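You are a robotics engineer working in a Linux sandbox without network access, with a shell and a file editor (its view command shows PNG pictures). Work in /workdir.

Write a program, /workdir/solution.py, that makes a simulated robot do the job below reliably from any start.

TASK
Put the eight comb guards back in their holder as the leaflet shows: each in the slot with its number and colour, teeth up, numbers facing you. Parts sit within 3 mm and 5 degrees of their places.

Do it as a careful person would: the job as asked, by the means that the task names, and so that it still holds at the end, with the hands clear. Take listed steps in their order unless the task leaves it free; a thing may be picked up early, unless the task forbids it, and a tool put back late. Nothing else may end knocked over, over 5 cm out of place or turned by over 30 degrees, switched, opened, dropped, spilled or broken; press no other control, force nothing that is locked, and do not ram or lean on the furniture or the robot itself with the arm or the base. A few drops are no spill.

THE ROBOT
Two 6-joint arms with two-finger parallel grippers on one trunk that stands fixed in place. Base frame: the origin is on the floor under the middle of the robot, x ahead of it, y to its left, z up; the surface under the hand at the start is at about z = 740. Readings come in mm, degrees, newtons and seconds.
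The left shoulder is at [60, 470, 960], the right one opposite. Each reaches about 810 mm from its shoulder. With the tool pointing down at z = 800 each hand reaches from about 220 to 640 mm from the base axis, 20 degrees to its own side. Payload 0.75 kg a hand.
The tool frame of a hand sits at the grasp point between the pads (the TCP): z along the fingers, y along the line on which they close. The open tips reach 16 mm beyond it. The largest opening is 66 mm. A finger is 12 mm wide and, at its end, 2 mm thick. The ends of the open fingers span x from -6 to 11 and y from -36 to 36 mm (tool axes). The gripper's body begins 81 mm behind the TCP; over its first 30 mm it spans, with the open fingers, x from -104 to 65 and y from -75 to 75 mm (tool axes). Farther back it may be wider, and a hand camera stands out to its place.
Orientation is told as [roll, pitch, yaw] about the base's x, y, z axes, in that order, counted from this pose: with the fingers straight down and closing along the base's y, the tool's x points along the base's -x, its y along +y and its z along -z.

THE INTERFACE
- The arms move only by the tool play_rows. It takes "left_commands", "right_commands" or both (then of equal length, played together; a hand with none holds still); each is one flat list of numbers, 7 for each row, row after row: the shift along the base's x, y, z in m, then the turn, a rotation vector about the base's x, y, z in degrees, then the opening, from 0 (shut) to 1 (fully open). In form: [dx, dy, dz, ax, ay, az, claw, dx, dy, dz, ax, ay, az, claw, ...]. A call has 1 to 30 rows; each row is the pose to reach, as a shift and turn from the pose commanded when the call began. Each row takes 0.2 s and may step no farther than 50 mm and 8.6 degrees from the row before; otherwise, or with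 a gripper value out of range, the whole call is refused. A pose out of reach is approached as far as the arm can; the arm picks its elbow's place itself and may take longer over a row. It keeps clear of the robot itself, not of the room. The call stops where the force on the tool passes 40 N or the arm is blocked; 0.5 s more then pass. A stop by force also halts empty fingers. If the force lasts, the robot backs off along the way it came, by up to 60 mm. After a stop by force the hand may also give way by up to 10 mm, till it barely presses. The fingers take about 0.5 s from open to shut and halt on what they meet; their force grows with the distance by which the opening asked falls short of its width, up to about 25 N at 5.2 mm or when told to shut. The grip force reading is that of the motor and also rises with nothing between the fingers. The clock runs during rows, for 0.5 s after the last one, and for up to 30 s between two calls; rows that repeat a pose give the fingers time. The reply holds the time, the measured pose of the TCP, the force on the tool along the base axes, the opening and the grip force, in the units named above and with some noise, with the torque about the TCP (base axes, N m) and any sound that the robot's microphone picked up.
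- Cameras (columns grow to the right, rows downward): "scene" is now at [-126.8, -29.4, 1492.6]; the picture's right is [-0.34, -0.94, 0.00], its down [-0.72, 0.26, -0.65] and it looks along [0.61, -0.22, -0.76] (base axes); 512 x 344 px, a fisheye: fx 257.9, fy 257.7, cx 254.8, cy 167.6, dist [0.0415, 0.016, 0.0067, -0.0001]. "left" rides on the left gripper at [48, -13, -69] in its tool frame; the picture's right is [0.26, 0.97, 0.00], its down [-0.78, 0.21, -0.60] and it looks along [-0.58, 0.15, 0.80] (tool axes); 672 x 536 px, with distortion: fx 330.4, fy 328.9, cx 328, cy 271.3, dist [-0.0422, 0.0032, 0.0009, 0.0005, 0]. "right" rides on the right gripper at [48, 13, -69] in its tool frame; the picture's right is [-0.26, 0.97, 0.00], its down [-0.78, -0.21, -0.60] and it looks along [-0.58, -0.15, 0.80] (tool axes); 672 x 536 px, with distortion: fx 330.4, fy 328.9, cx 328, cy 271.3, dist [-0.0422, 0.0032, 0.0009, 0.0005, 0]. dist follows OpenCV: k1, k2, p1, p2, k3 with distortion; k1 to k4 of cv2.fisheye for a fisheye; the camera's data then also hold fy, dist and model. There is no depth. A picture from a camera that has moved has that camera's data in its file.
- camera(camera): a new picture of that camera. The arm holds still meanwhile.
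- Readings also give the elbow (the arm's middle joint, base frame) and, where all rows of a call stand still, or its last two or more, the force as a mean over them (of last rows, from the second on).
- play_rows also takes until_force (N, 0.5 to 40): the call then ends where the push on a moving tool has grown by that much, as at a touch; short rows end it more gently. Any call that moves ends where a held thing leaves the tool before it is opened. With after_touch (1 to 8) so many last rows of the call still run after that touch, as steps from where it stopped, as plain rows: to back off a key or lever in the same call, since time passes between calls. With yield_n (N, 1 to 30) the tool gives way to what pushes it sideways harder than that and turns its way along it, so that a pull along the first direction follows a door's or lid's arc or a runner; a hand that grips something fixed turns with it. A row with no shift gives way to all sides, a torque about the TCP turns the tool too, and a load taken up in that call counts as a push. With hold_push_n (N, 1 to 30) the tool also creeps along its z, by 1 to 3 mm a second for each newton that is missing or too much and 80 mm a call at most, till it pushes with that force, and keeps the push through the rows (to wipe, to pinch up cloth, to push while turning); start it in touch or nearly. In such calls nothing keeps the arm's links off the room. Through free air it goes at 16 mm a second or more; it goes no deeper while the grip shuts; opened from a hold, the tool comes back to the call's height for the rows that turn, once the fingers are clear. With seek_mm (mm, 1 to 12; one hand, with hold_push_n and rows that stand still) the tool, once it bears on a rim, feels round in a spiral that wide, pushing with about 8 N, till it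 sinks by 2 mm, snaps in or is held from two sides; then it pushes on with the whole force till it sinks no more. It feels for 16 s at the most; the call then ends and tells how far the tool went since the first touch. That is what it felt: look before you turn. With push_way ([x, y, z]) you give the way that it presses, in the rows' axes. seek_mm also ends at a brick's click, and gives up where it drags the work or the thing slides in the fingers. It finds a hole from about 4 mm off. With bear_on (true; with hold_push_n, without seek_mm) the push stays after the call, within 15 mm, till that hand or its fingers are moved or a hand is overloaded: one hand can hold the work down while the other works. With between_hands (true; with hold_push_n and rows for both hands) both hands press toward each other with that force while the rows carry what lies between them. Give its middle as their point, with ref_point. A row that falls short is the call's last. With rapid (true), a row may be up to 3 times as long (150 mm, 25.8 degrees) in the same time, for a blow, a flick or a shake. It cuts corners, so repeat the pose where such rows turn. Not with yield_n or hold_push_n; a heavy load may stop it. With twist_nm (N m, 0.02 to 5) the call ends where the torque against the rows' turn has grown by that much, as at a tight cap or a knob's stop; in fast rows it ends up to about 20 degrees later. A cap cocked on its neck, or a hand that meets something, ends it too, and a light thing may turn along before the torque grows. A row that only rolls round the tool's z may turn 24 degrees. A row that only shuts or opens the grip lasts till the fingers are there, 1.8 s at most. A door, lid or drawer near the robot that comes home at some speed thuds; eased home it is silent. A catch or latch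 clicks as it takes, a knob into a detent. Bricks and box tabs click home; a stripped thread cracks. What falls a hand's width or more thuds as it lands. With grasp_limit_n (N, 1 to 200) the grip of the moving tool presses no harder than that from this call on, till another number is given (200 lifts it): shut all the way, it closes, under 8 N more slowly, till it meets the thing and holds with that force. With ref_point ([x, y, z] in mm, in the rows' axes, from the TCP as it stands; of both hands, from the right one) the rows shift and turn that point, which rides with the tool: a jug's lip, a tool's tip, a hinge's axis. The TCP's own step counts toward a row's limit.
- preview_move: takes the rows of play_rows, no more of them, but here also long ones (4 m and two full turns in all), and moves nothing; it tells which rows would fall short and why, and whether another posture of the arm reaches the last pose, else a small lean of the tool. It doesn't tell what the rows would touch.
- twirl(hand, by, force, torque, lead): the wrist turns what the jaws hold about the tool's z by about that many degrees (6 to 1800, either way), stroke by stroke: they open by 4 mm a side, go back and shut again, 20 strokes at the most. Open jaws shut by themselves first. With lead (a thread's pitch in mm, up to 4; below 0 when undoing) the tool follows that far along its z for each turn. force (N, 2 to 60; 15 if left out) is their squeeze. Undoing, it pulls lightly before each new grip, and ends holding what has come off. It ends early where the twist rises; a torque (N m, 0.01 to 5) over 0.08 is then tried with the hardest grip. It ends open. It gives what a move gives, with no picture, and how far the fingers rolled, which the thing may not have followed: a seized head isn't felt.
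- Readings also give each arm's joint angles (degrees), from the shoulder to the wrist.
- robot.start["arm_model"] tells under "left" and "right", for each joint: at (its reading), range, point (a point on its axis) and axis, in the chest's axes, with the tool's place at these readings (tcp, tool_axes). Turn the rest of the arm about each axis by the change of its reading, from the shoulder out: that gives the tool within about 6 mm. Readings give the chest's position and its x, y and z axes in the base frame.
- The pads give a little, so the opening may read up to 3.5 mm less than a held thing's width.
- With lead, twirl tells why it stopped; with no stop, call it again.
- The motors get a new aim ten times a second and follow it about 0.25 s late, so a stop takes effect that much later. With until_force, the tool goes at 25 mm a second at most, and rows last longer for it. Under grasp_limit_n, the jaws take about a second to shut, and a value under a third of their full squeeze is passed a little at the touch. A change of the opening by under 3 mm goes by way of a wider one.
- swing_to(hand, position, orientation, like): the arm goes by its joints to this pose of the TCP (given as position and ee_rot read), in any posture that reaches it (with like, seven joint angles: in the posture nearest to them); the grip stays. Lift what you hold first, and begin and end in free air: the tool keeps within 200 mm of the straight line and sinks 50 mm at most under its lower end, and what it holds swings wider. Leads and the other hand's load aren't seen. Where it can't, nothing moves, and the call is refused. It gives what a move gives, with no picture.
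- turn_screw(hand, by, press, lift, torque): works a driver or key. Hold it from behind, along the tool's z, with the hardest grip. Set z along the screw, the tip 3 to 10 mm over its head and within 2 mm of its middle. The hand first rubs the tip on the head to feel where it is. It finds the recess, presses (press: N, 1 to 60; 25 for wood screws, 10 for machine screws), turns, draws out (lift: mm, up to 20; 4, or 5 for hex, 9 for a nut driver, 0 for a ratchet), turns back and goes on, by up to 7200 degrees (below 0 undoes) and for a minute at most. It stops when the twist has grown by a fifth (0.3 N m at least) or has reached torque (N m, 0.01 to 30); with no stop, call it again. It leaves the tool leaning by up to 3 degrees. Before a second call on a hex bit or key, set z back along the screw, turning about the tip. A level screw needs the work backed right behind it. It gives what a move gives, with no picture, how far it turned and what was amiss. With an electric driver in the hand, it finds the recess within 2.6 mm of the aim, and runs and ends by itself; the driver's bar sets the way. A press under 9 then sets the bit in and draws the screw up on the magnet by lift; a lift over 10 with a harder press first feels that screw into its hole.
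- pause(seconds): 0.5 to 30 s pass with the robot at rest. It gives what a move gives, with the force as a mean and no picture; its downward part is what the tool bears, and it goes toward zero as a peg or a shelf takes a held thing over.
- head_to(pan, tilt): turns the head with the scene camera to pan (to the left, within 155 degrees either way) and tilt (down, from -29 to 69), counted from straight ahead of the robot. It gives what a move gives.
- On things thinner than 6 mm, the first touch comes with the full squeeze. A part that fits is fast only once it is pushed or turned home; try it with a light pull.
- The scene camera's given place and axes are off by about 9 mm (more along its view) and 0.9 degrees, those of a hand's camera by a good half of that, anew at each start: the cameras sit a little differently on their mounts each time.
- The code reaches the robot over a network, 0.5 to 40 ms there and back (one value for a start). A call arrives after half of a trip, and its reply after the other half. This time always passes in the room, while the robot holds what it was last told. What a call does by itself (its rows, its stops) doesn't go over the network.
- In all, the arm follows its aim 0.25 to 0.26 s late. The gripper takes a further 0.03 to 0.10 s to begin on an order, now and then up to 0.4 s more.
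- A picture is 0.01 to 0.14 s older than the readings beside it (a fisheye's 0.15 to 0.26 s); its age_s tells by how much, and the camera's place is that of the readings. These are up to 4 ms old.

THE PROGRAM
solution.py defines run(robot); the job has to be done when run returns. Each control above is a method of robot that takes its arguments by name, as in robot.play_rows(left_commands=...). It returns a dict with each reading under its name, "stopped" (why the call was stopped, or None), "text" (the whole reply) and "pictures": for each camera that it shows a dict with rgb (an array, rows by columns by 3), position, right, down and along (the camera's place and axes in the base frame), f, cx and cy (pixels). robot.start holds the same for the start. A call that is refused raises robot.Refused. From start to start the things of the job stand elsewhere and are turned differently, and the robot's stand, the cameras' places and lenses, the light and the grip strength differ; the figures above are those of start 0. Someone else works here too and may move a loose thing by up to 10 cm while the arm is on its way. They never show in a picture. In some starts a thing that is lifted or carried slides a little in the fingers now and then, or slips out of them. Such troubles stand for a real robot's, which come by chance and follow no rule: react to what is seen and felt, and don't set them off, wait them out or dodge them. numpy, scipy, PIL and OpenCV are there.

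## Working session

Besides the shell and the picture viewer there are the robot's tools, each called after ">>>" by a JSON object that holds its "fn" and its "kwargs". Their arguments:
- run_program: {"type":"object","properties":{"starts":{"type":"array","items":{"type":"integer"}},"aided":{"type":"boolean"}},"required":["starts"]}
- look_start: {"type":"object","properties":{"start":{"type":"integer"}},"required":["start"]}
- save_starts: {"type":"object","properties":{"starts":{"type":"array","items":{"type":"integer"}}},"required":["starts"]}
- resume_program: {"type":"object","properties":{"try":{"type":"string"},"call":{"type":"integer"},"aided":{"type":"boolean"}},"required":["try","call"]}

Start 0 reads:
t: 0.0
left_position: [263.0, 123.7, 1093.7]
left_ee_rot: [0.6, 0.2, 0.0]
left_contact_force: [0.8, -0.2, -0.1]
left_ft_torque: [-0.04, 0.02, 0.01]
left_width: 66.0
left_grasp_force: 0.1
left_joint angles: [59.7, 9.3, 0.0, 71.7, 0.0, 99.6, 59.6]
left_elbow: [114.0, 378.2, 1246.9]
right_position: [332.5, -121.8, 1018.6]
right_ee_rot: [-0.5, 0.2, -0.1]
right_contact_force: [0.5, 1.2, -0.4]
right_ft_torque: [-0.04, -0.01, 0.02]
right_width: 66.0
right_grasp_force: 0.1
right_joint angles: [52.0, 16.9, 0.0, 75.3, -0.1, 88.3, 52.1]
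right_elbow: [148.9, -356.2, 1229.9]
chest position: [-0.2, 0.0, 960.0]
chest axes: [[1.0, 0.0, 0.0], [0.0, 1.0, 0.0], [0.0, 0.0, 1.0]]
head pan, tilt: [-20.1, 49.8]
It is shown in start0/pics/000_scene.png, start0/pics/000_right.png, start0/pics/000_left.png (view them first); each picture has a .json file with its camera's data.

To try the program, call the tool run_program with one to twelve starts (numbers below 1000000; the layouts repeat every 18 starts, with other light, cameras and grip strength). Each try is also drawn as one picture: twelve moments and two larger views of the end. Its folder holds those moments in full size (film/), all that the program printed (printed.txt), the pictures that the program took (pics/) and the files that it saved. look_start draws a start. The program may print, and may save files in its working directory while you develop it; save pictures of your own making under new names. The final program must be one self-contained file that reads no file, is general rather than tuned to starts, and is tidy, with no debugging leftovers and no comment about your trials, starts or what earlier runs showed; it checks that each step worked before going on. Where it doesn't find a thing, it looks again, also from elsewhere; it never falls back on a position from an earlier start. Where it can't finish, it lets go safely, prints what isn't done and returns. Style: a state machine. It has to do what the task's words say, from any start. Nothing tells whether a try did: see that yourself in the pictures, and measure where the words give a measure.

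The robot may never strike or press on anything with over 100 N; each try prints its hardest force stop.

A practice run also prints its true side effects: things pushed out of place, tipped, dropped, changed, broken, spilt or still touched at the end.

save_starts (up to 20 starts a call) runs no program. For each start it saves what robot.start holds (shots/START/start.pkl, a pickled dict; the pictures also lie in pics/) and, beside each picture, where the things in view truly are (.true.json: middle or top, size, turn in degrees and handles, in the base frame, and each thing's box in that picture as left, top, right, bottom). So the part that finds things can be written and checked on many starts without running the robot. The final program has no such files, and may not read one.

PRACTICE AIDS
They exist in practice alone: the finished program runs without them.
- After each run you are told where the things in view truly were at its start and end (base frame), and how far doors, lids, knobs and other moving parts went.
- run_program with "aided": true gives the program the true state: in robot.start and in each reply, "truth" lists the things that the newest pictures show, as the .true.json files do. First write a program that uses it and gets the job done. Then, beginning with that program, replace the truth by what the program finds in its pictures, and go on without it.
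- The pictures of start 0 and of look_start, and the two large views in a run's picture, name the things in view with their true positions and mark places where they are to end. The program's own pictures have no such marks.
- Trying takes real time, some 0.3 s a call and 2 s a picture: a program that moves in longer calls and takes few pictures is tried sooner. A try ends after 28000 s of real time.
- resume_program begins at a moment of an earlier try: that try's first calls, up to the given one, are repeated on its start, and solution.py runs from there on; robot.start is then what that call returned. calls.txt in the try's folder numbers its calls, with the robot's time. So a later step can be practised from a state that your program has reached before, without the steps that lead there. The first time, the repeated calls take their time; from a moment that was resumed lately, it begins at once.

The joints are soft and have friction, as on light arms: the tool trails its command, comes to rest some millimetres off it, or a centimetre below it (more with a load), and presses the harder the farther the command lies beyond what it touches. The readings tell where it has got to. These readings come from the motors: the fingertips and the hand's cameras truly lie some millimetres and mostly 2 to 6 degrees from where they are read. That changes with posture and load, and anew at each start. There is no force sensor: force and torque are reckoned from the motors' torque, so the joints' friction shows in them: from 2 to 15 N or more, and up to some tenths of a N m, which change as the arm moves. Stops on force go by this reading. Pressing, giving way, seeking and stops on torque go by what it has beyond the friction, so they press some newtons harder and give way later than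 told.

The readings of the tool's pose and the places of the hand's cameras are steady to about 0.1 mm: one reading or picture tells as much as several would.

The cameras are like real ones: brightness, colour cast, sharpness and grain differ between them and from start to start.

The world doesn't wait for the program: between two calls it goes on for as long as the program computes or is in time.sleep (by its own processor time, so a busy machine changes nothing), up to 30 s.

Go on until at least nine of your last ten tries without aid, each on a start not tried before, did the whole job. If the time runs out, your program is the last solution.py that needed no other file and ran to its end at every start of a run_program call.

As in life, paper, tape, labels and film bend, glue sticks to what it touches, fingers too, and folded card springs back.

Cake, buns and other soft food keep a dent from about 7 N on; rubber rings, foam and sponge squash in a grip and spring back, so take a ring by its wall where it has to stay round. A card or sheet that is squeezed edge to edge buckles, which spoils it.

```bash
cd /workdir && ls -laR . | head -50 && cat start0/pics/*.json && nproc && free -g && python3 -c "import cv2, scipy, numpy; print(cv2.__version__, scipy.__version__, numpy.__version__)"
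```

```text
.:
total 16
drwxr-xr-x  4 agent agent 4096 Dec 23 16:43 .
drwxr-xr-x 22 root  root  4096 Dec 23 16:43 ..
drwxr-xr-x  2 agent agent 4096 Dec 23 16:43 pics
drwxr-xr-x  3 agent agent 4096 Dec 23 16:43 start0

./pics:
total 8
drwxr-xr-x 2 agent agent 4096 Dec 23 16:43 .
drwxr-xr-x 4 agent agent 4096 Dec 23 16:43 ..

./start0:
total 12
drwxr-xr-x 3 agent agent 4096 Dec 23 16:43 .
drwxr-xr-x 4 agent agent 4096 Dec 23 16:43 ..
drwxr-xr-x 2 agent agent 4096 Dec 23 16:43 pics

./start0/pics:
total 1160
drwxr-xr-x 2 agent agent   4096 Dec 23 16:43 .
drwxr-xr-x 3 agent agent   4096 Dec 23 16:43 ..
-rw-r--r-- 1 agent agent    273 Jan  1  1970 000_left.json
-rw-r--r-- 1 agent agent 443513 Jan  1  1970 000_left.png
-rw-r--r-- 1 agent agent    276 Jan  1  1970 000_right.json
-rw-r--r-- 1 agent agent 513489 Jan  1  1970 000_right.png
-rw-r--r-- 1 agent agent    272 Jan  1  1970 000_scene.json
-rw-r--r-- 1 agent agent 201442 Jan  1  1970 000_scene.png
{"position": [215.5, 111.3, 1161.6], "right": [-0.2557, 0.9667, 0.0083], "down": [0.778, 0.2006, 0.5954], "along": [0.5739, 0.1587, -0.8033], "f": 330.4, "cx": 328.0, "cy": 271.3, "fy": 328.9, "dist": [-0.0422, 0.0032, 0.0009, 0.0005, 0], "model": "radial", "age_s": 0.031}{"position": [284.7, -108.2, 1087.1], "right": [0.258, 0.9661, -0.0109], "down": [0.7772, -0.2009, 0.5964], "along": [0.5739, -0.1624, -0.8026], "f": 330.4, "cx": 328.0, "cy": 271.3, "fy": 328.9, "dist": [-0.0422, 0.0032, 0.0009, 0.0005, 0], "model": "radial", "age_s": 0.048}{"position": [-126.8, -29.4, 1492.6], "right": [-0.3436, -0.9391, 0.0], "down": [-0.7174, 0.2625, -0.6453], "along": [0.606, -0.2217, -0.7639], "f": 257.9, "cx": 254.8, "cy": 167.6, "fy": 257.7, "dist": [0.0415, 0.016, 0.0067, -0.0001], "model": "fisheye", "age_s": 0.196}2
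               total        used        free      shared  buff/cache   available
Mem:               3           0           3           0           0           3
Swap:              0           0           0
4.12.0 1.16.1 2.3.5
```

View /workdir/start0/pics/000_scene.png

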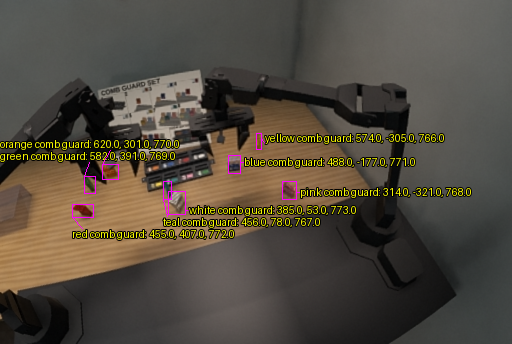

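View /workdir/start0/pics/000_right.png

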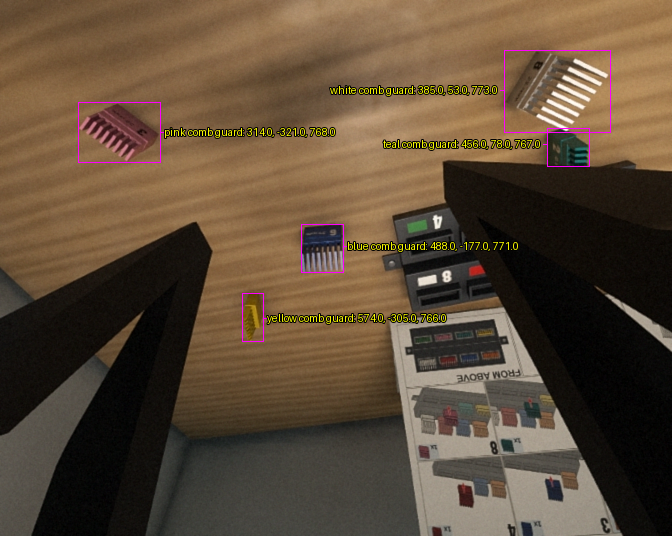

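View /workdir/start0/pics/000_left.png

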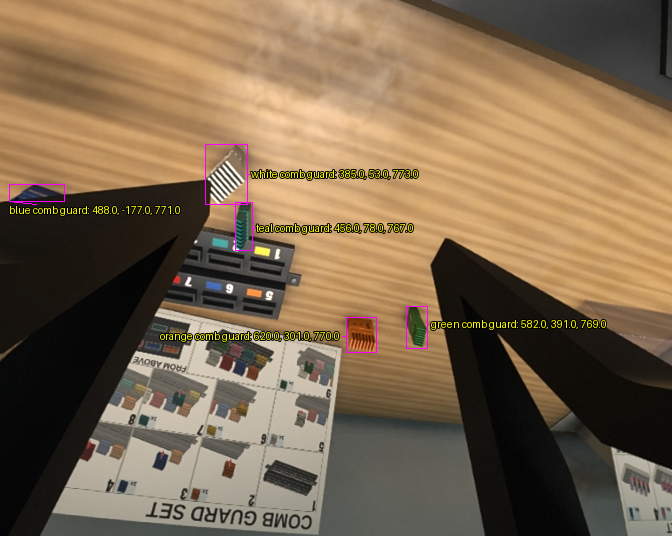

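>>> {"fn": "save_starts", "kwargs": {"starts": [0,1,2,3,4,5,6,7,8,9,10,11,12,13,14,15,16,17]}}

```text
shots/0: start.pkl, pics/000_scene.true.json, pics/000_right.true.json, pics/000_left.true.json
shots/1: start.pkl, pics/000_scene.true.json, pics/000_right.true.json, pics/000_left.true.json
shots/2: start.pkl, pics/000_scene.true.json, pics/000_right.true.json, pics/000_left.true.json
shots/3: start.pkl, pics/000_scene.true.json, pics/000_right.true.json, pics/000_left.true.json
shots/4: start.pkl, pics/000_scene.true.json, pics/000_right.true.json, pics/000_left.true.json
shots/5: start.pkl, pics/000_scene.true.json, pics/000_right.true.json, pics/000_left.true.json
shots/6: start.pkl, pics/000_scene.true.json, pics/000_right.true.json, pics/000_left.true.json
shots/7: start.pkl, pics/000_scene.true.json, pics/000_right.true.json, pics/000_left.true.json
shots/8: start.pkl, pics/000_scene.true.json, pics/000_right.true.json, pics/000_left.true.json
shots/9: start.pkl, pics/000_scene.true.json, pics/000_right.true.json, pics/000_left.true.json
shots/10: start.pkl, pics/000_scene.true.json, pics/000_right.true.json, pics/000_left.true.json
shots/11: start.pkl, pics/000_scene.true.json, pics/000_right.true.json, pics/000_left.true.json
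shots/12: start.pkl, pics/000_scene.true.json, pics/000_right.true.json, pics/000_left.true.json
shots/13: start.pkl, pics/000_scene.true.json, pics/000_right.true.json, pics/000_left.true.json
shots/14: start.pkl, pics/000_scene.true.json, pics/000_right.true.json, pics/000_left.true.json
shots/15: start.pkl, pics/000_scene.true.json, pics/000_right.true.json, pics/000_left.true.json
shots/16: start.pkl, pics/000_scene.true.json, pics/000_right.true.json, pics/000_left.true.json
shots/17: start.pkl, pics/000_scene.true.json, pics/000_right.true.json, pics/000_left.true.json
```

>>> {"fn": "look_start", "kwargs": {"start": 1}}

```text
t: 0.0
left_position: [316.2, 160.1, 1070.7]
left_ee_rot: [0.5, 0.4, 0.0]
left_contact_force: [0.4, 0.1, -0.6]
left_ft_torque: [-0.01, 0.02, -0.02]
left_width: 65.9
left_grasp_force: 0.1
left_joint angles: [50.4, 8.9, 0.0, 76.7, 0.0, 95.1, 50.3]
left_elbow: [127.0, 389.0, 1247.1]
right_position: [316.7, -157.4, 1072.0]
right_ee_rot: [-0.5, 0.5, 0.1]
right_contact_force: [-0.2, -0.7, -0.3]
right_ft_torque: [-0.01, -0.01, 0.02]
right_width: 65.9
right_grasp_force: 0.0
right_joint angles: [50.6, 9.4, 0.0, 75.7, 0.1, 95.5, 50.4]
right_elbow: [129.1, -387.1, 1245.9]
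chest position: [-0.0, -0.2, 960.0]
chest axes: [[1.0, 0.0004, 0.0], [-0.0004, 1.0, 0.0], [0.0, 0.0, 1.0]]
head pan, tilt: [-24.2, 36.6]
pictures: runs/002_start1/pics/000_scene.png, runs/002_start1/pics/000_right.png, runs/002_start1/pics/000_left.png
```

```bash
cd /workdir && ls -R shots/0 runs; for f in shots/0/pics/*.true.json; do echo $f; cat $f; echo; done; python3 -c "
import pickle
d=pickle.load(open('shots/0/start.pkl','rb'))
for k,v in d.items():
    if k=='pictures':
        for c,p in v.items(): print(c,{a:(b if a!='rgb' else b.shape) for a,b in p.items()})
    else: print(k,':',v)
"
```

```text
runs:
002_start1

runs/002_start1:
pics

runs/002_start1/pics:
000_left.json
000_left.png
000_right.json
000_right.png
000_scene.json
000_scene.png

shots/0:
pics
start.pkl

shots/0/pics:
000_left.json
000_left.png
000_left.true.json
000_right.json
000_right.png
000_right.true.json
000_scene.json
000_scene.png
000_scene.true.json
shots/0/pics/000_left.true.json
{"time_s": 0.0, "things": [{"name": "yellow comb guard", "centre": [574.0, -305.0, 766.0], "size": [44.0, 14.0, 52.0], "yaw": -16.0, "tilt": 0, "foot_top_z": [740.0, 792.0]}, {"name": "teal comb guard", "centre": [456.0, 78.0, 767.0], "size": [44.0, 14.0, 54.0], "yaw": 6.0, "tilt": 0, "foot_top_z": [740.0, 794.0], "box": [235, 202, 252, 250]}, {"name": "pink comb guard", "centre": [314.0, -321.0, 768.0], "size": [44.0, 14.0, 56.0], "yaw": -149.0, "tilt": 0, "foot_top_z": [740.0, 796.0]}, {"name": "green comb guard", "centre": [582.0, 391.0, 769.0], "size": [44.0, 17.0, 58.0], "yaw": 17.0, "tilt": 0, "foot_top_z": [740.0, 798.0], "box": [406, 306, 427, 348]}, {"name": "orange comb guard", "centre": [620.0, 301.0, 770.0], "size": [44.0, 20.0, 60.0], "yaw": -90.0, "tilt": 0, "foot_top_z": [740.0, 800.0], "box":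 [346, 317, 376, 352]}, {"name": "blue comb guard", "centre": [488.0, -177.0, 771.0], "size": [44.0, 23.0, 62.0], "yaw": -101.0, "tilt": 0, "foot_top_z": [740.0, 802.0], "box": [9, 184, 64, 201]}, {"name": "red comb guard", "centre": [455.0, 407.0, 772.0], "size": [44.0, 26.0, 64.0], "yaw": 67.0, "tilt": 0, "foot_top_z": [740.0, 804.0]}, {"name": "white comb guard", "centre": [385.0, 53.0, 773.0], "size": [44.0, 30.0, 66.0], "yaw": -36.0, "tilt": 0, "foot_top_z": [740.0, 806.0], "box": [205, 144, 247, 204]}]}
shots/0/pics/000_right.true.json
{"time_s": 0.0, "things": [{"name": "yellow comb guard", "centre": [574.0, -305.0, 766.0], "size": [44.0, 14.0, 52.0], "yaw": -16.0, "tilt": 0, "foot_top_z": [740.0, 792.0], "box": [242, 293, 263, 341]}, {"name": "teal comb guard", "centre": [456.0, 78.0, 767.0], "size": [44.0, 14.0, 54.0], "yaw": 6.0, "tilt": 0, "foot_top_z": [740.0, 794.0], "box": [547, 128, 589, 166]}, {"name": "pink comb guard", "centre": [314.0, -321.0, 768.0], "size": [44.0, 14.0, 56.0], "yaw": -149.0, "tilt": 0, "foot_top_z": [740.0, 796.0], "box": [78, 102, 160, 162]}, {"name": "green comb guard", "centre": [582.0, 391.0, 769.0], "size": [44.0, 17.0, 58.0], "yaw": 17.0, "tilt": 0, "foot_top_z": [740.0, 798.0]}, {"name": "orange comb guard", "centre": [620.0, 301.0, 770.0], "size": [44.0, 20.0, 60.0], "yaw": -90.0, "tilt": 0, "foot_top_z": [740.0, 800.0]}, {"name": "blue comb guard", "centre": [488.0, -177.0, 771.0], "size": [44.0, 23.0, 62.0], "yaw": -101.0, "tilt": 0, "foot_top_z": [740.0, 802.0], "box": [301, 224, 343, 272]}, {"name": "red comb guard", "centre": [455.0, 407.0, 772.0], "size": [44.0, 26.0, 64.0], "yaw": 67.0, "tilt": 0, "foot_top_z": [740.0, 804.0]}, {"name": "white comb guard", "centre": [385.0, 53.0, 773.0], "size": [44.0, 30.0, 66.0], "yaw":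 -36.0, "tilt": 0, "foot_top_z": [740.0, 806.0], "box": [504, 50, 610, 132]}]}
shots/0/pics/000_scene.true.json
{"time_s": 0.0, "things": [{"name": "yellow comb guard", "centre": [574.0, -305.0, 766.0], "size": [44.0, 14.0, 52.0], "yaw": -16.0, "tilt": 0, "foot_top_z": [740.0, 792.0], "box": [256, 133, 261, 149]}, {"name": "teal comb guard", "centre": [456.0, 78.0, 767.0], "size": [44.0, 14.0, 54.0], "yaw": 6.0, "tilt": 0, "foot_top_z": [740.0, 794.0], "box": [163, 181, 171, 199]}, {"name": "pink comb guard", "centre": [314.0, -321.0, 768.0], "size": [44.0, 14.0, 56.0], "yaw": -149.0, "tilt": 0, "foot_top_z": [740.0, 796.0], "box": [282, 181, 296, 199]}, {"name": "green comb guard", "centre": [582.0, 391.0, 769.0], "size": [44.0, 17.0, 58.0], "yaw": 17.0, "tilt": 0, "foot_top_z": [740.0, 798.0], "box": [84, 176, 95, 193]}, {"name": "orange comb guard", "centre": [620.0, 301.0, 770.0], "size": [44.0, 20.0, 60.0], "yaw": -90.0, "tilt": 0, "foot_top_z": [740.0, 800.0], "box": [102, 164, 118, 179]}, {"name": "blue comb guard", "centre": [488.0, -177.0, 771.0], "size": [44.0, 23.0, 62.0], "yaw": -101.0, "tilt": 0, "foot_top_z": [740.0, 802.0], "box": [228, 155, 240, 173]}, {"name": "red comb guard", "centre": [455.0, 407.0, 772.0], "size": [44.0, 26.0, 64.0], "yaw": 67.0, "tilt": 0, "foot_top_z": [740.0, 804.0], "box": [72, 204, 93, 217]}, {"name": "white comb guard", "centre": [385.0, 53.0, 773.0], "size": [44.0, 30.0, 66.0], "yaw": -36.0, "tilt": 0, "foot_top_z": [740.0, 806.0], "box": [168, 191, 185, 214]}]}
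stopped : None
text : t: 0.0
left_position: [263.0, 123.7, 1093.7]
left_ee_rot: [0.6, 0.2, 0.0]
left_contact_force: [0.8, -0.2, -0.1]
left_ft_torque: [-0.04, 0.02, 0.01]
left_width: 66.0
left_grasp_force: 0.1
left_joint angles: [59.7, 9.3, 0.0, 71.7, 0.0, 99.6, 59.6]
left_elbow: [114.0, 378.2, 1246.9]
right_position: [332.5, -121.8, 1018.6]
right_ee_rot: [-0.5, 0.2, -0.1]
right_contact_force: [0.5, 1.2, -0.4]
right_ft_torque: [-0.04, -0.01, 0.02]
right_width: 66.0
right_grasp_force: 0.1
right_joint angles: [52.0, 16.9, 0.0, 75.3, -0.1, 88.3, 52.1]
right_elbow: [148.9, -356.2, 1229.9]
chest position: [-0.2, 0.0, 960.0]
chest axes: [[1.0, 0.0, 0.0], [0.0, 1.0, 0.0], [0.0, 0.0, 1.0]]
head pan, tilt: [-20.1, 49.8]
t : 0.0
left_position : [263.0, 123.7, 1093.7]
left_ee_rot : [0.6, 0.2, 0.0]
left_contact_force : [0.8, -0.2, -0.1]
left_ft_torque : [-0.04, 0.02, 0.01]
left_width : 66.0
left_grasp_force : 0.1
left_joint angles : [59.7, 9.3, 0.0, 71.7, 0.0, 99.6, 59.6]
left_elbow : [114.0, 378.2, 1246.9]
right_position : [332.5, -121.8, 1018.6]
right_ee_rot : [-0.5, 0.2, -0.1]
right_contact_force : [0.5, 1.2, -0.4]
right_ft_torque : [-0.04, -0.01, 0.02]
right_width : 66.0
right_grasp_force : 0.1
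right_joint angles : [52.0, 16.9, 0.0, 75.3, -0.1, 88.3, 52.1]
right_elbow : [148.9, -356.2, 1229.9]
chest position : [-0.2, 0.0, 960.0]
chest axes : [[1.0, 0.0, 0.0], [0.0, 1.0, 0.0], [0.0, 0.0, 1.0]]
head pan, tilt : [-20.1, 49.8]
scene {'position': array([-126.8,  -29.4, 1492.6]), 'right': array([-0.3436, -0.9391,  0.    ]), 'down': array([-0.7174,  0.2625, -0.6453]), 'along': array([ 0.606 , -0.2217, -0.7639]), 'f': 257.9, 'cx': 254.8, 'cy': 167.6, 'fy': 257.7, 'dist': array([ 0.0415,  0.016 ,  0.0067, -0.0001]), 'model': 'fisheye', 'age_s': 0.196, 'rgb': (344, 512, 3)}
right {'position': array([ 284.7, -108.2, 1087.1]), 'right': array([ 0.258 ,  0.9661, -0.0109]), 'down': array([ 0.7772, -0.2009,  0.5964]), 'along': array([ 0.5739, -0.1624, -0.8026]), 'f': 330.4, 'cx': 328.0, 'cy': 271.3, 'fy': 328.9, 'dist': array([-0.0422,  0.0032,  0.0009,  0.0005,  0.    ]), 'model': 'radial', 'age_s': 0.048, 'rgb': (536, 672, 3)}
left {'position': array([ 215.5,  111.3, 1161.6]), 'right': array([-0.2557,  0.9667,  0.0083]), 'down': array([0.778 , 0.2006, 0.5954]), 'along': array([ 0.5739,  0.1587, -0.8033]), 'f': 330.4, 'cx': 328.0, 'cy': 271.3, 'fy': 328.9, 'dist': array([-0.0422,  0.0032,  0.0009,  0.0005,  0.    ]), 'model': 'radial', 'age_s': 0.031, 'rgb': (536, 672, 3)}
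arm_model : {'left': {'at': [59.67, 9.26, 0.0, 71.75, -0.04, 99.62, 59.63], 'range': [[-175.0, 175.0], [-104.0, 70.0], [0.0, 0.0], [2.0, 178.0], [-175.0, 175.0], [-105.0, 126.0], [-175.0, 175.0]], 'point': [[60.0, 470.0, -48.1], [60.0, 470.0, 0.0], [60.0, 470.0, 0.0], [114.0, 377.6, 286.5], [213.8, 207.1, 317.8], [263.7, 121.9, 333.4], [263.1, 122.9, 228.7]], 'axis': [[0.0, 0.0, -1.0], [0.8631, 0.505, 0.0], [0.0, 0.0, 0.0], [0.8631, 0.505, 0.0], [-0.4987, 0.8525, -0.1564], [0.8631, 0.505, 0.0006], [0.005, -0.0098, 0.9999]], 'slides': [False, False, False, False, False, False, False], 'tcp': [262.8, 123.8, 133.7], 'tool_axes': [[-1.0, -0.0001, 0.0042], [-0.0001, 1.0, 0.0098], [-0.0042, 0.0098, -0.9999]]}, 'right': {'at': [52.0, 16.9, 0.0, 75.31, -0.09, 88.32, 52.06], 'range': [[-175.0, 175.0], [-104.0, 70.0], [0.0, 0.0], [2.0, 178.0], [-175.0, 175.0], [-105.0, 126.0], [-175.0, 175.0]], 'point': [[60.0, -470.0, -48.0], [60.0, -470.0, 0.0], [60.0, -470.0, 0.0], [148.8, -356.4, 269.7], [271.8, -198.9, 262.0], [333.3, -120.1, 258.1], [332.8, -121.0, 153.4]], 'axis': [[0.0, 0.0, 1.0], [-0.7881, 0.6156, 0.0], [0.0, 0.0, 0.0], [-0.7881, 0.6156, 0.0], [0.6151, 0.7875, -0.0386], [-0.7881, 0.6156, -0.0015], [-0.0046, -0.0083, -1.0]], 'slides': [False, False, False, False, False, False, False], 'tcp': [332.5, -121.8, 58.4], 'tool_axes': [[-1.0, 0.0017, 0.0038], [0.0017, 1.0, -0.0083], [-0.0038, -0.0083, -1.0]]}}
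```

View /workdir/runs/002_start1/pics/000_scene.png

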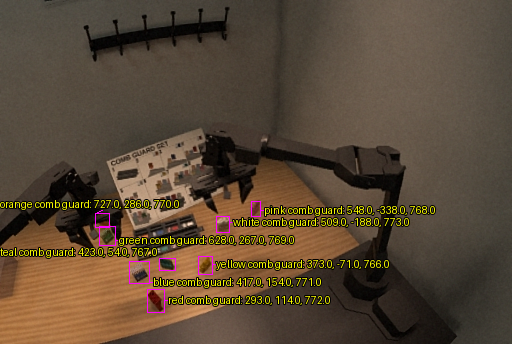

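View /workdir/runs/002_start1/pics/000_right.png

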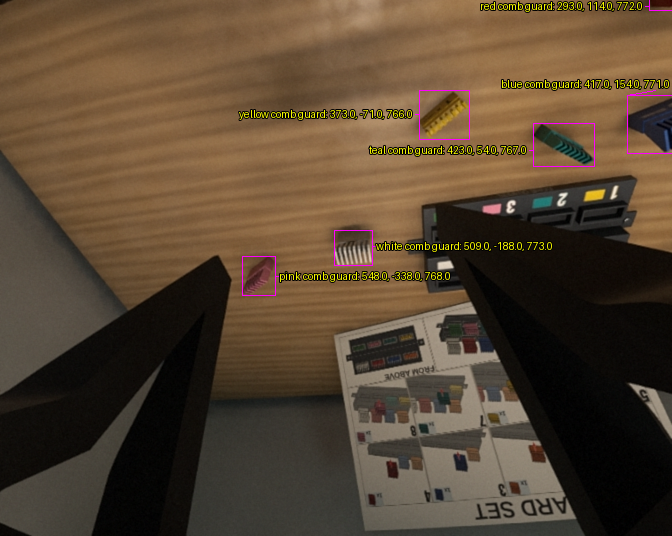

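View /workdir/runs/002_start1/pics/000_left.png

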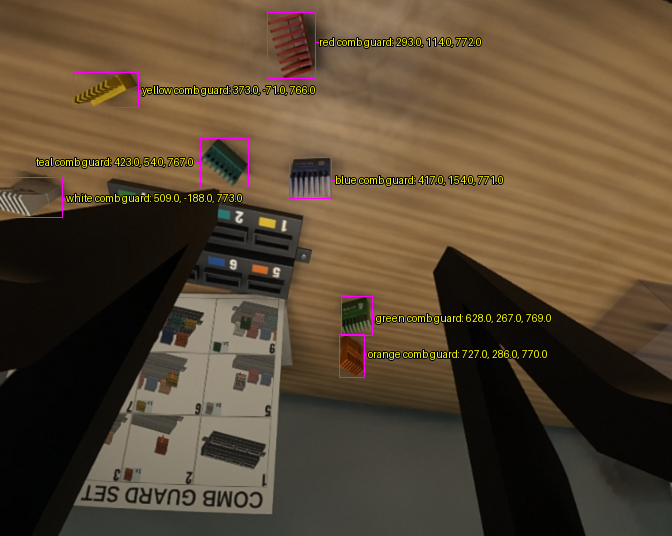

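```bash
cd /workdir && mkdir -p tmp && cat > tmp/tab.py <<'E'
import json,pickle,numpy as np,cv2
for s in range(18):
    th={}
    for c in ['scene','left','right']:
        for t in json.load(open(f'shots/{s}/pics/000_{c}.true.json'))['things']: th[t['name']]=t
    d=pickle.load(open(f'shots/{s}/start.pkl','rb'))
    print(s,d['left_position'],d['right_position'],d['head pan, tilt'],d['chest position'], d['pictures']['scene']['f'], d['pictures']['left']['f'],d['pictures']['right']['f'])
    for n,t in th.items(): print('   ',n,t['centre'],t['size'],t['yaw'],t['tilt'], {k:v for k,v in t.items() if k not in('name','centre','size','yaw','tilt','foot_top_z','box')})
ims=[cv2.imread(f'shots/{s}/pics/000_scene.png') for s in range(18)]
for k in range(2):
    cv2.imwrite(f'tmp/scenes{k}.png',np.vstack([np.hstack(ims[9*k+3*r:9*k+3*r+3]) for r in range(3)]))
E
python3 tmp/tab.py
```

```text
0 [263.0, 123.7, 1093.7] [332.5, -121.8, 1018.6] [-20.1, 49.8] [-0.2, 0.0, 960.0] 257.9 330.4 330.4
    yellow comb guard [574.0, -305.0, 766.0] [44.0, 14.0, 52.0] -16.0 0 {}
    teal comb guard [456.0, 78.0, 767.0] [44.0, 14.0, 54.0] 6.0 0 {}
    pink comb guard [314.0, -321.0, 768.0] [44.0, 14.0, 56.0] -149.0 0 {}
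    green comb guard [582.0, 391.0, 769.0] [44.0, 17.0, 58.0] 17.0 0 {}
    orange comb guard [620.0, 301.0, 770.0] [44.0, 20.0, 60.0] -90.0 0 {}
    blue comb guard [488.0, -177.0, 771.0] [44.0, 23.0, 62.0] -101.0 0 {}
    red comb guard [455.0, 407.0, 772.0] [44.0, 26.0, 64.0] 67.0 0 {}
    white comb guard [385.0, 53.0, 773.0] [44.0, 30.0, 66.0] -36.0 0 {}
1 [316.2, 160.1, 1070.7] [316.7, -157.4, 1072.0] [-24.2, 36.6] [-0.0, -0.2, 960.0] 257.9 330.4 330.4
    yellow comb guard [373.0, -71.0, 766.0] [44.0, 14.0, 52.0] -57.0 0 {}
    teal comb guard [423.0, 54.0, 767.0] [44.0, 14.0, 54.0] 57.0 0 {}
    pink comb guard [548.0, -338.0, 768.0] [44.0, 14.0, 56.0] 120.0 0 {}
    green comb guard [628.0, 267.0, 769.0] [44.0, 17.0, 58.0] -56.0 0 {}
    orange comb guard [727.0, 286.0, 770.0] [44.0, 20.0, 60.0] -123.0 0 {}
    blue comb guard [417.0, 154.0, 771.0] [44.0, 23.0, 62.0] -75.0 0 {}
    red comb guard [293.0, 114.0, 772.0] [44.0, 26.0, 64.0] -154.0 0 {}
    white comb guard [509.0, -188.0, 773.0] [44.0, 30.0, 66.0] 88.0 0 {}
2 [321.8, 148.0, 1015.1] [368.6, -198.0, 1038.0] [8.4, 68.8] [-0.2, 0.2, 960.1] 257.9 330.4 330.4
    yellow comb guard [468.0, -244.0, 766.0] [44.0, 14.0, 52.0] 106.0 0 {}
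    teal comb guard [426.0, 15.0, 767.0] [44.0, 14.0, 54.0] -156.0 0 {}
    pink comb guard [701.0, -266.0, 768.0] [44.0, 14.0, 56.0] -5.0 0 {}
    green comb guard [598.0, 289.0, 769.0] [44.0, 17.0, 58.0] 65.0 0 {}
    orange comb guard [450.0, 340.0, 770.0] [44.0, 20.0, 60.0] 107.0 0 {}
    blue comb guard [347.0, -193.0, 771.0] [44.0, 23.0, 62.0] 108.0 0 {}
    red comb guard [400.0, 137.0, 772.0] [44.0, 26.0, 64.0] -33.0 0 {}
    white comb guard [362.0, -396.0, 773.0] [44.0, 30.0, 66.0] 88.0 0 {}
3 [392.6, 142.3, 967.2] [331.1, -125.0, 1016.4] [-24.7, 58.7] [0.0, -0.1, 959.9] 257.9 330.4 330.4
    yellow comb guard [556.0, -159.0, 766.0] [44.0, 14.0, 52.0] 80.0 0 {}
    teal comb guard [270.0, 197.0, 767.0] [44.0, 14.0, 54.0] 104.0 0 {}
    pink comb guard [359.0, -94.0, 768.0] [44.0, 14.0, 56.0] 52.0 0 {}
    green comb guard [412.0, 68.0, 769.0] [44.0, 17.0, 58.0] 165.0 0 {}
    orange comb guard [497.0, 329.0, 770.0] [44.0, 20.0, 60.0] 142.0 0 {}
    blue comb guard [656.0, -158.0, 771.0] [44.0, 23.0, 62.0] 97.0 0 {}
    red comb guard [430.0, -43.0, 772.0] [44.0, 26.0, 64.0] 151.0 0 {}
    white comb guard [416.0, -258.0, 773.0] [44.0, 30.0, 66.0] -172.0 0 {}
    comb guard leaflet [792.0, 120.0, 873.0] [420.0, 193.0, 265.0] -88.0 0 {}
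4 [324.1, 143.0, 1037.7] [273.8, -96.0, 1076.2] [0.9, 68.8] [-0.0, -0.0, 959.9] 257.9 330.4 330.4
    yellow comb guard [463.0, -299.0, 766.0] [44.0, 14.0, 52.0] 144.0 0 {}
    teal comb guard [384.0, -147.0, 767.0] [44.0, 14.0, 54.0] 40.0 0 {}
    pink comb guard [434.0, 38.0, 768.0] [44.0, 14.0, 56.0] 27.0 0 {}
    green comb guard [587.0, 138.0, 769.0] [44.0, 17.0, 58.0] -89.0 0 {}
    orange comb guard [440.0, 169.0, 770.0] [44.0, 20.0, 60.0] 34.0 0 {}
    blue comb guard [541.0, -482.0, 771.0] [44.0, 23.0, 62.0] 124.0 0 {}
    red comb guard [449.0, 102.0, 772.0] [44.0, 26.0, 64.0] 149.0 0 {}
    white comb guard [492.0, -353.0, 773.0] [44.0, 30.0, 66.0] 168.0 0 {}
5 [313.3, 166.2, 1078.9] [368.5, -198.1, 1036.7] [-21.0, 68.8] [0.0, 0.0, 959.9] 257.9 330.4 330.4
    yellow comb guard [298.0, -195.0, 766.0] [44.0, 14.0, 52.0] -140.0 0 {}
    teal comb guard [416.0, -12.0, 767.0] [44.0, 14.0, 54.0] -137.0 0 {}
    pink comb guard [430.0, -276.0, 768.0] [44.0, 14.0, 56.0] 157.0 0 {}
    green comb guard [640.0, 218.0, 769.0] [44.0, 17.0, 58.0] -7.0 0 {}
    orange comb guard [557.0, 285.0, 770.0] [44.0, 20.0, 60.0] -22.0 0 {}
    blue comb guard [651.0, 52.0, 771.0] [44.0, 23.0, 62.0] -104.0 0 {}
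    red comb guard [436.0, 163.0, 772.0] [44.0, 26.0, 64.0] -110.0 0 {}
    white comb guard [420.0, -205.0, 773.0] [44.0, 30.0, 66.0] 106.0 0 {}
6 [317.7, 157.0, 1038.7] [338.8, -101.8, 1036.0] [-21.3, 68.8] [-0.1, 0.1, 959.9] 257.9 330.4 330.4
    yellow comb guard [597.0, -159.0, 766.0] [44.0, 14.0, 52.0] -172.0 0 {}
    teal comb guard [645.0, 367.0, 767.0] [44.0, 14.0, 54.0] 158.0 0 {}
    pink comb guard [316.0, -2.0, 768.0] [44.0, 14.0, 56.0] -74.0 0 {}
    green comb guard [343.0, 118.0, 769.0] [44.0, 17.0, 58.0] 57.0 0 {}
    orange comb guard [519.0, 358.0, 770.0] [44.0, 20.0, 60.0] 27.0 0 {}
    blue comb guard [644.0, -59.0, 771.0] [44.0, 23.0, 62.0] 50.0 0 {}
    red comb guard [424.0, -46.0, 772.0] [44.0, 26.0, 64.0] -74.0 0 {}
    white comb guard [396.0, -294.0, 773.0] [44.0, 30.0, 66.0] -161.0 0 {}
7 [277.2, 85.5, 1077.2] [262.0, -124.5, 1086.6] [16.7, 49.7] [0.0, -0.0, 960.0] 257.9 330.4 330.4
    yellow comb guard [411.0, -308.0, 766.0] [44.0, 14.0, 52.0] 84.0 0 {}
    teal comb guard [445.0, 48.0, 767.0] [44.0, 14.0, 54.0] 73.0 0 {}
    pink comb guard [443.0, -132.0, 768.0] [44.0, 14.0, 56.0] 24.0 0 {}
    green comb guard [457.0, 289.0, 769.0] [44.0, 17.0, 58.0] 137.0 0 {}
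    orange comb guard [587.0, 310.0, 770.0] [44.0, 20.0, 60.0] -85.0 0 {}
    blue comb guard [628.0, 45.0, 771.0] [44.0, 23.0, 62.0] -92.0 0 {}
    red comb guard [294.0, 51.0, 772.0] [44.0, 26.0, 64.0] -94.0 0 {}
    white comb guard [417.0, -34.0, 773.0] [44.0, 30.0, 66.0] 180.0 0 {}
8 [351.0, 42.7, 966.5] [455.4, -326.8, 1030.3] [-5.7, 29.3] [-0.1, -0.0, 959.9] 257.9 330.4 330.4
    yellow comb guard [431.0, -212.0, 766.0] [44.0, 14.0, 52.0] -153.0 0 {}
    teal comb guard [608.0, 94.0, 767.0] [44.0, 14.0, 54.0] 144.0 0 {}
    pink comb guard [447.0, -95.0, 768.0] [44.0, 14.0, 56.0] -105.0 0 {}
    green comb guard [530.0, 170.0, 769.0] [44.0, 17.0, 58.0] 144.0 0 {}
    orange comb guard [630.0, -89.0, 770.0] [44.0, 20.0, 60.0] -104.0 0 {}
    blue comb guard [333.0, -506.0, 771.0] [44.0, 23.0, 62.0] 87.0 0 {}
    red comb guard [339.0, 69.0, 772.0] [44.0, 26.0, 64.0] 135.0 0 {}
    white comb guard [614.0, -393.0, 773.0] [44.0, 30.0, 66.0] 32.0 0 {}
    comb guard leaflet [775.0, -239.0, 873.0] [420.0, 193.0, 265.0] -94.0 0 {}
9 [337.2, 107.3, 996.3] [455.1, -308.3, 1003.0] [-20.8, 53.3] [-0.1, -0.1, 960.2] 257.9 330.4 330.4
    yellow comb guard [583.0, -390.0, 766.0] [44.0, 14.0, 52.0] 83.0 0 {}
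    teal comb guard [407.0, 70.0, 767.0] [44.0, 14.0, 54.0] -76.0 0 {}
    pink comb guard [561.0, -298.0, 768.0] [44.0, 14.0, 56.0] -151.0 0 {}
    green comb guard [289.0, 187.0, 769.0] [44.0, 17.0, 58.0] 51.0 0 {}
    orange comb guard [666.0, 216.0, 770.0] [44.0, 20.0, 60.0] 80.0 0 {}
    blue comb guard [417.0, -78.0, 771.0] [44.0, 23.0, 62.0] -91.0 0 {}
    red comb guard [483.0, 209.0, 772.0] [44.0, 26.0, 64.0] -126.0 0 {}
    white comb guard [485.0, -348.0, 773.0] [44.0, 30.0, 66.0] 171.0 0 {}
    comb guard leaflet [774.0, -58.0, 873.0] [420.0, 193.0, 265.0] -80.0 0 {}
10 [348.9, 56.9, 965.8] [338.2, -290.3, 1009.7] [15.6, 32.7] [-0.0, -0.2, 959.9] 257.9 330.4 330.4
    yellow comb guard [502.0, -281.0, 766.0] [44.0, 14.0, 52.0] -92.0 0 {}
    teal comb guard [666.0, 267.0, 767.0] [44.0, 14.0, 54.0] 138.0 0 {}
    pink comb guard [427.0, -408.0, 768.0] [44.0, 14.0, 56.0] -81.0 0 {}
    green comb guard [657.0, 146.0, 769.0] [44.0, 17.0, 58.0] -102.0 0 {}
    orange comb guard [321.0, 108.0, 770.0] [44.0, 20.0, 60.0] 168.0 0 {}
    blue comb guard [531.0, -384.0, 771.0] [44.0, 23.0, 62.0] -178.0 0 {}
    red comb guard [400.0, -18.0, 772.0] [44.0, 26.0, 64.0] 156.0 0 {}
    white comb guard [530.0, -199.0, 773.0] [44.0, 30.0, 66.0] 133.0 0 {}
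11 [272.6, 99.3, 1072.7] [339.5, -100.5, 998.1] [-10.7, 60.2] [-0.0, 0.1, 959.9] 257.9 330.4 330.4
    yellow comb guard [563.0, -171.0, 766.0] [44.0, 14.0, 52.0] 53.0 0 {}
    teal comb guard [337.0, 31.0, 767.0] [44.0, 14.0, 54.0] 100.0 0 {}
    pink comb guard [505.0, -258.0, 768.0] [44.0, 14.0, 56.0] -71.0 0 {}
    green comb guard [435.0, 170.0, 769.0] [44.0, 17.0, 58.0] -77.0 0 {}
    orange comb guard [420.0, 371.0, 770.0] [44.0, 20.0, 60.0] -125.0 0 {}
    blue comb guard [457.0, -358.0, 771.0] [44.0, 23.0, 62.0] 112.0 0 {}
    red comb guard [632.0, 74.0, 772.0] [44.0, 26.0, 64.0] -100.0 0 {}
    white comb guard [459.0, -179.0, 773.0] [44.0, 30.0, 66.0] 64.0 0 {}
12 [372.7, 271.9, 1030.2] [278.9, -79.7, 1049.0] [-10.7, 37.9] [0.0, -0.1, 960.2] 257.9 330.4 330.4
    yellow comb guard [452.0, -345.0, 766.0] [44.0, 14.0, 52.0] 69.0 0 {}
    teal comb guard [655.0, 50.0, 767.0] [44.0, 14.0, 54.0] 65.0 0 {}
    pink comb guard [399.0, 61.0, 768.0] [44.0, 14.0, 56.0] 95.0 0 {}
    green comb guard [407.0, 248.0, 769.0] [44.0, 17.0, 58.0] -101.0 0 {}
    orange comb guard [428.0, 414.0, 770.0] [44.0, 20.0, 60.0] 120.0 0 {}
    blue comb guard [581.0, -163.0, 771.0] [44.0, 23.0, 62.0] 70.0 0 {}
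    red comb guard [345.0, 126.0, 772.0] [44.0, 26.0, 64.0] -43.0 0 {}
    white comb guard [345.0, 5.0, 773.0] [44.0, 30.0, 66.0] 39.0 0 {}
13 [374.9, 185.4, 996.7] [343.4, -86.1, 1014.6] [-11.4, 60.3] [-0.2, 0.0, 959.7] 257.9 330.4 330.4
    yellow comb guard [533.0, -332.0, 766.0] [44.0, 14.0, 52.0] -178.0 0 {}
    teal comb guard [626.0, 202.0, 767.0] [44.0, 14.0, 54.0] -135.0 0 {}
    pink comb guard [432.0, -57.0, 768.0] [44.0, 14.0, 56.0] 128.0 0 {}
    green comb guard [375.0, 39.0, 769.0] [44.0, 17.0, 58.0] -40.0 0 {}
    orange comb guard [540.0, 396.0, 770.0] [44.0, 20.0, 60.0] 85.0 0 {}
    blue comb guard [644.0, 79.0, 771.0] [44.0, 23.0, 62.0] -177.0 0 {}
    red comb guard [320.0, 312.0, 772.0] [44.0, 26.0, 64.0] -3.0 0 {}
    white comb guard [277.0, -172.0, 773.0] [44.0, 30.0, 66.0] 116.0 0 {}
    comb guard leaflet [789.0, 113.0, 873.0] [420.0, 193.0, 265.0] -92.0 0 {}
14 [323.4, 145.0, 1047.5] [329.0, -131.2, 1026.4] [-2.1, 65.3] [-0.1, -0.1, 960.0] 257.9 330.4 330.4
    yellow comb guard [461.0, -230.0, 766.0] [44.0, 14.0, 52.0] 31.0 0 {}
    teal comb guard [682.0, 360.0, 767.0] [44.0, 14.0, 54.0] -90.0 0 {}
    pink comb guard [622.0, -333.0, 768.0] [44.0, 14.0, 56.0] -177.0 0 {}
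    green comb guard [373.0, 373.0, 769.0] [44.0, 17.0, 58.0] 171.0 0 {}
    orange comb guard [645.0, 237.0, 770.0] [44.0, 20.0, 60.0] 55.0 0 {}
    blue comb guard [340.0, 42.0, 771.0] [44.0, 23.0, 62.0] 62.0 0 {}
    red comb guard [339.0, 159.0, 772.0] [44.0, 26.0, 64.0] -166.0 0 {}
    white comb guard [380.0, -212.0, 773.0] [44.0, 30.0, 66.0] 154.0 0 {}
15 [280.6, 72.3, 1053.7] [310.5, -170.6, 1090.6] [19.0, 39.1] [0.0, 0.1, 960.2] 257.9 330.4 330.4
    yellow comb guard [406.0, -120.0, 766.0] [44.0, 14.0, 52.0] -78.0 0 {}
    teal comb guard [517.0, 312.0, 767.0] [44.0, 14.0, 54.0] 68.0 0 {}
    pink comb guard [510.0, -170.0, 768.0] [44.0, 14.0, 56.0] -130.0 0 {}
    green comb guard [522.0, 429.0, 769.0] [44.0, 17.0, 58.0] 53.0 0 {}
    orange comb guard [385.0, 53.0, 770.0] [44.0, 20.0, 60.0] 119.0 0 {}
    blue comb guard [414.0, -191.0, 771.0] [44.0, 23.0, 62.0] -27.0 0 {}
    red comb guard [419.0, -16.0, 772.0] [44.0, 26.0, 64.0] 74.0 0 {}
    white comb guard [455.0, -387.0, 773.0] [44.0, 30.0, 66.0] 164.0 0 {}
16 [382.7, 168.2, 968.3] [316.6, -158.4, 1065.7] [14.2, 35.1] [-0.0, 0.0, 960.0] 257.9 330.4 330.4
    yellow comb guard [538.0, -291.0, 766.0] [44.0, 14.0, 52.0] -37.0 0 {}
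    teal comb guard [583.0, 500.0, 767.0] [44.0, 14.0, 54.0] 84.0 0 {}
    pink comb guard [412.0, -221.0, 768.0] [44.0, 14.0, 56.0] -103.0 0 {}
    green comb guard [586.0, 368.0, 769.0] [44.0, 17.0, 58.0] -145.0 0 {}
    orange comb guard [389.0, 336.0, 770.0] [44.0, 20.0, 60.0] 157.0 0 {}
    blue comb guard [546.0, -125.0, 771.0] [44.0, 23.0, 62.0] 16.0 0 {}
    red comb guard [348.0, 63.0, 772.0] [44.0, 26.0, 64.0] 1.0 0 {}
    white comb guard [422.0, -149.0, 773.0] [44.0, 30.0, 66.0] 148.0 0 {}
17 [338.4, 104.8, 1020.7] [327.7, -133.1, 1000.1] [24.2, 68.8] [0.1, 0.0, 960.1] 257.9 330.4 330.4
    yellow comb guard [543.0, -187.0, 766.0] [44.0, 14.0, 52.0] -14.0 0 {}
    teal comb guard [379.0, -74.0, 767.0] [44.0, 14.0, 54.0] -148.0 0 {}
    pink comb guard [462.0, -283.0, 768.0] [44.0, 14.0, 56.0] -106.0 0 {}
    green comb guard [645.0, 193.0, 769.0] [44.0, 17.0, 58.0] -153.0 0 {}
    orange comb guard [438.0, 37.0, 770.0] [44.0, 20.0, 60.0] 75.0 0 {}
    blue comb guard [328.0, -13.0, 771.0] [44.0, 23.0, 62.0] 123.0 0 {}
    red comb guard [686.0, 343.0, 772.0] [44.0, 26.0, 64.0] -139.0 0 {}
    white comb guard [448.0, -103.0, 773.0] [44.0, 30.0, 66.0] 89.0 0 {}
```

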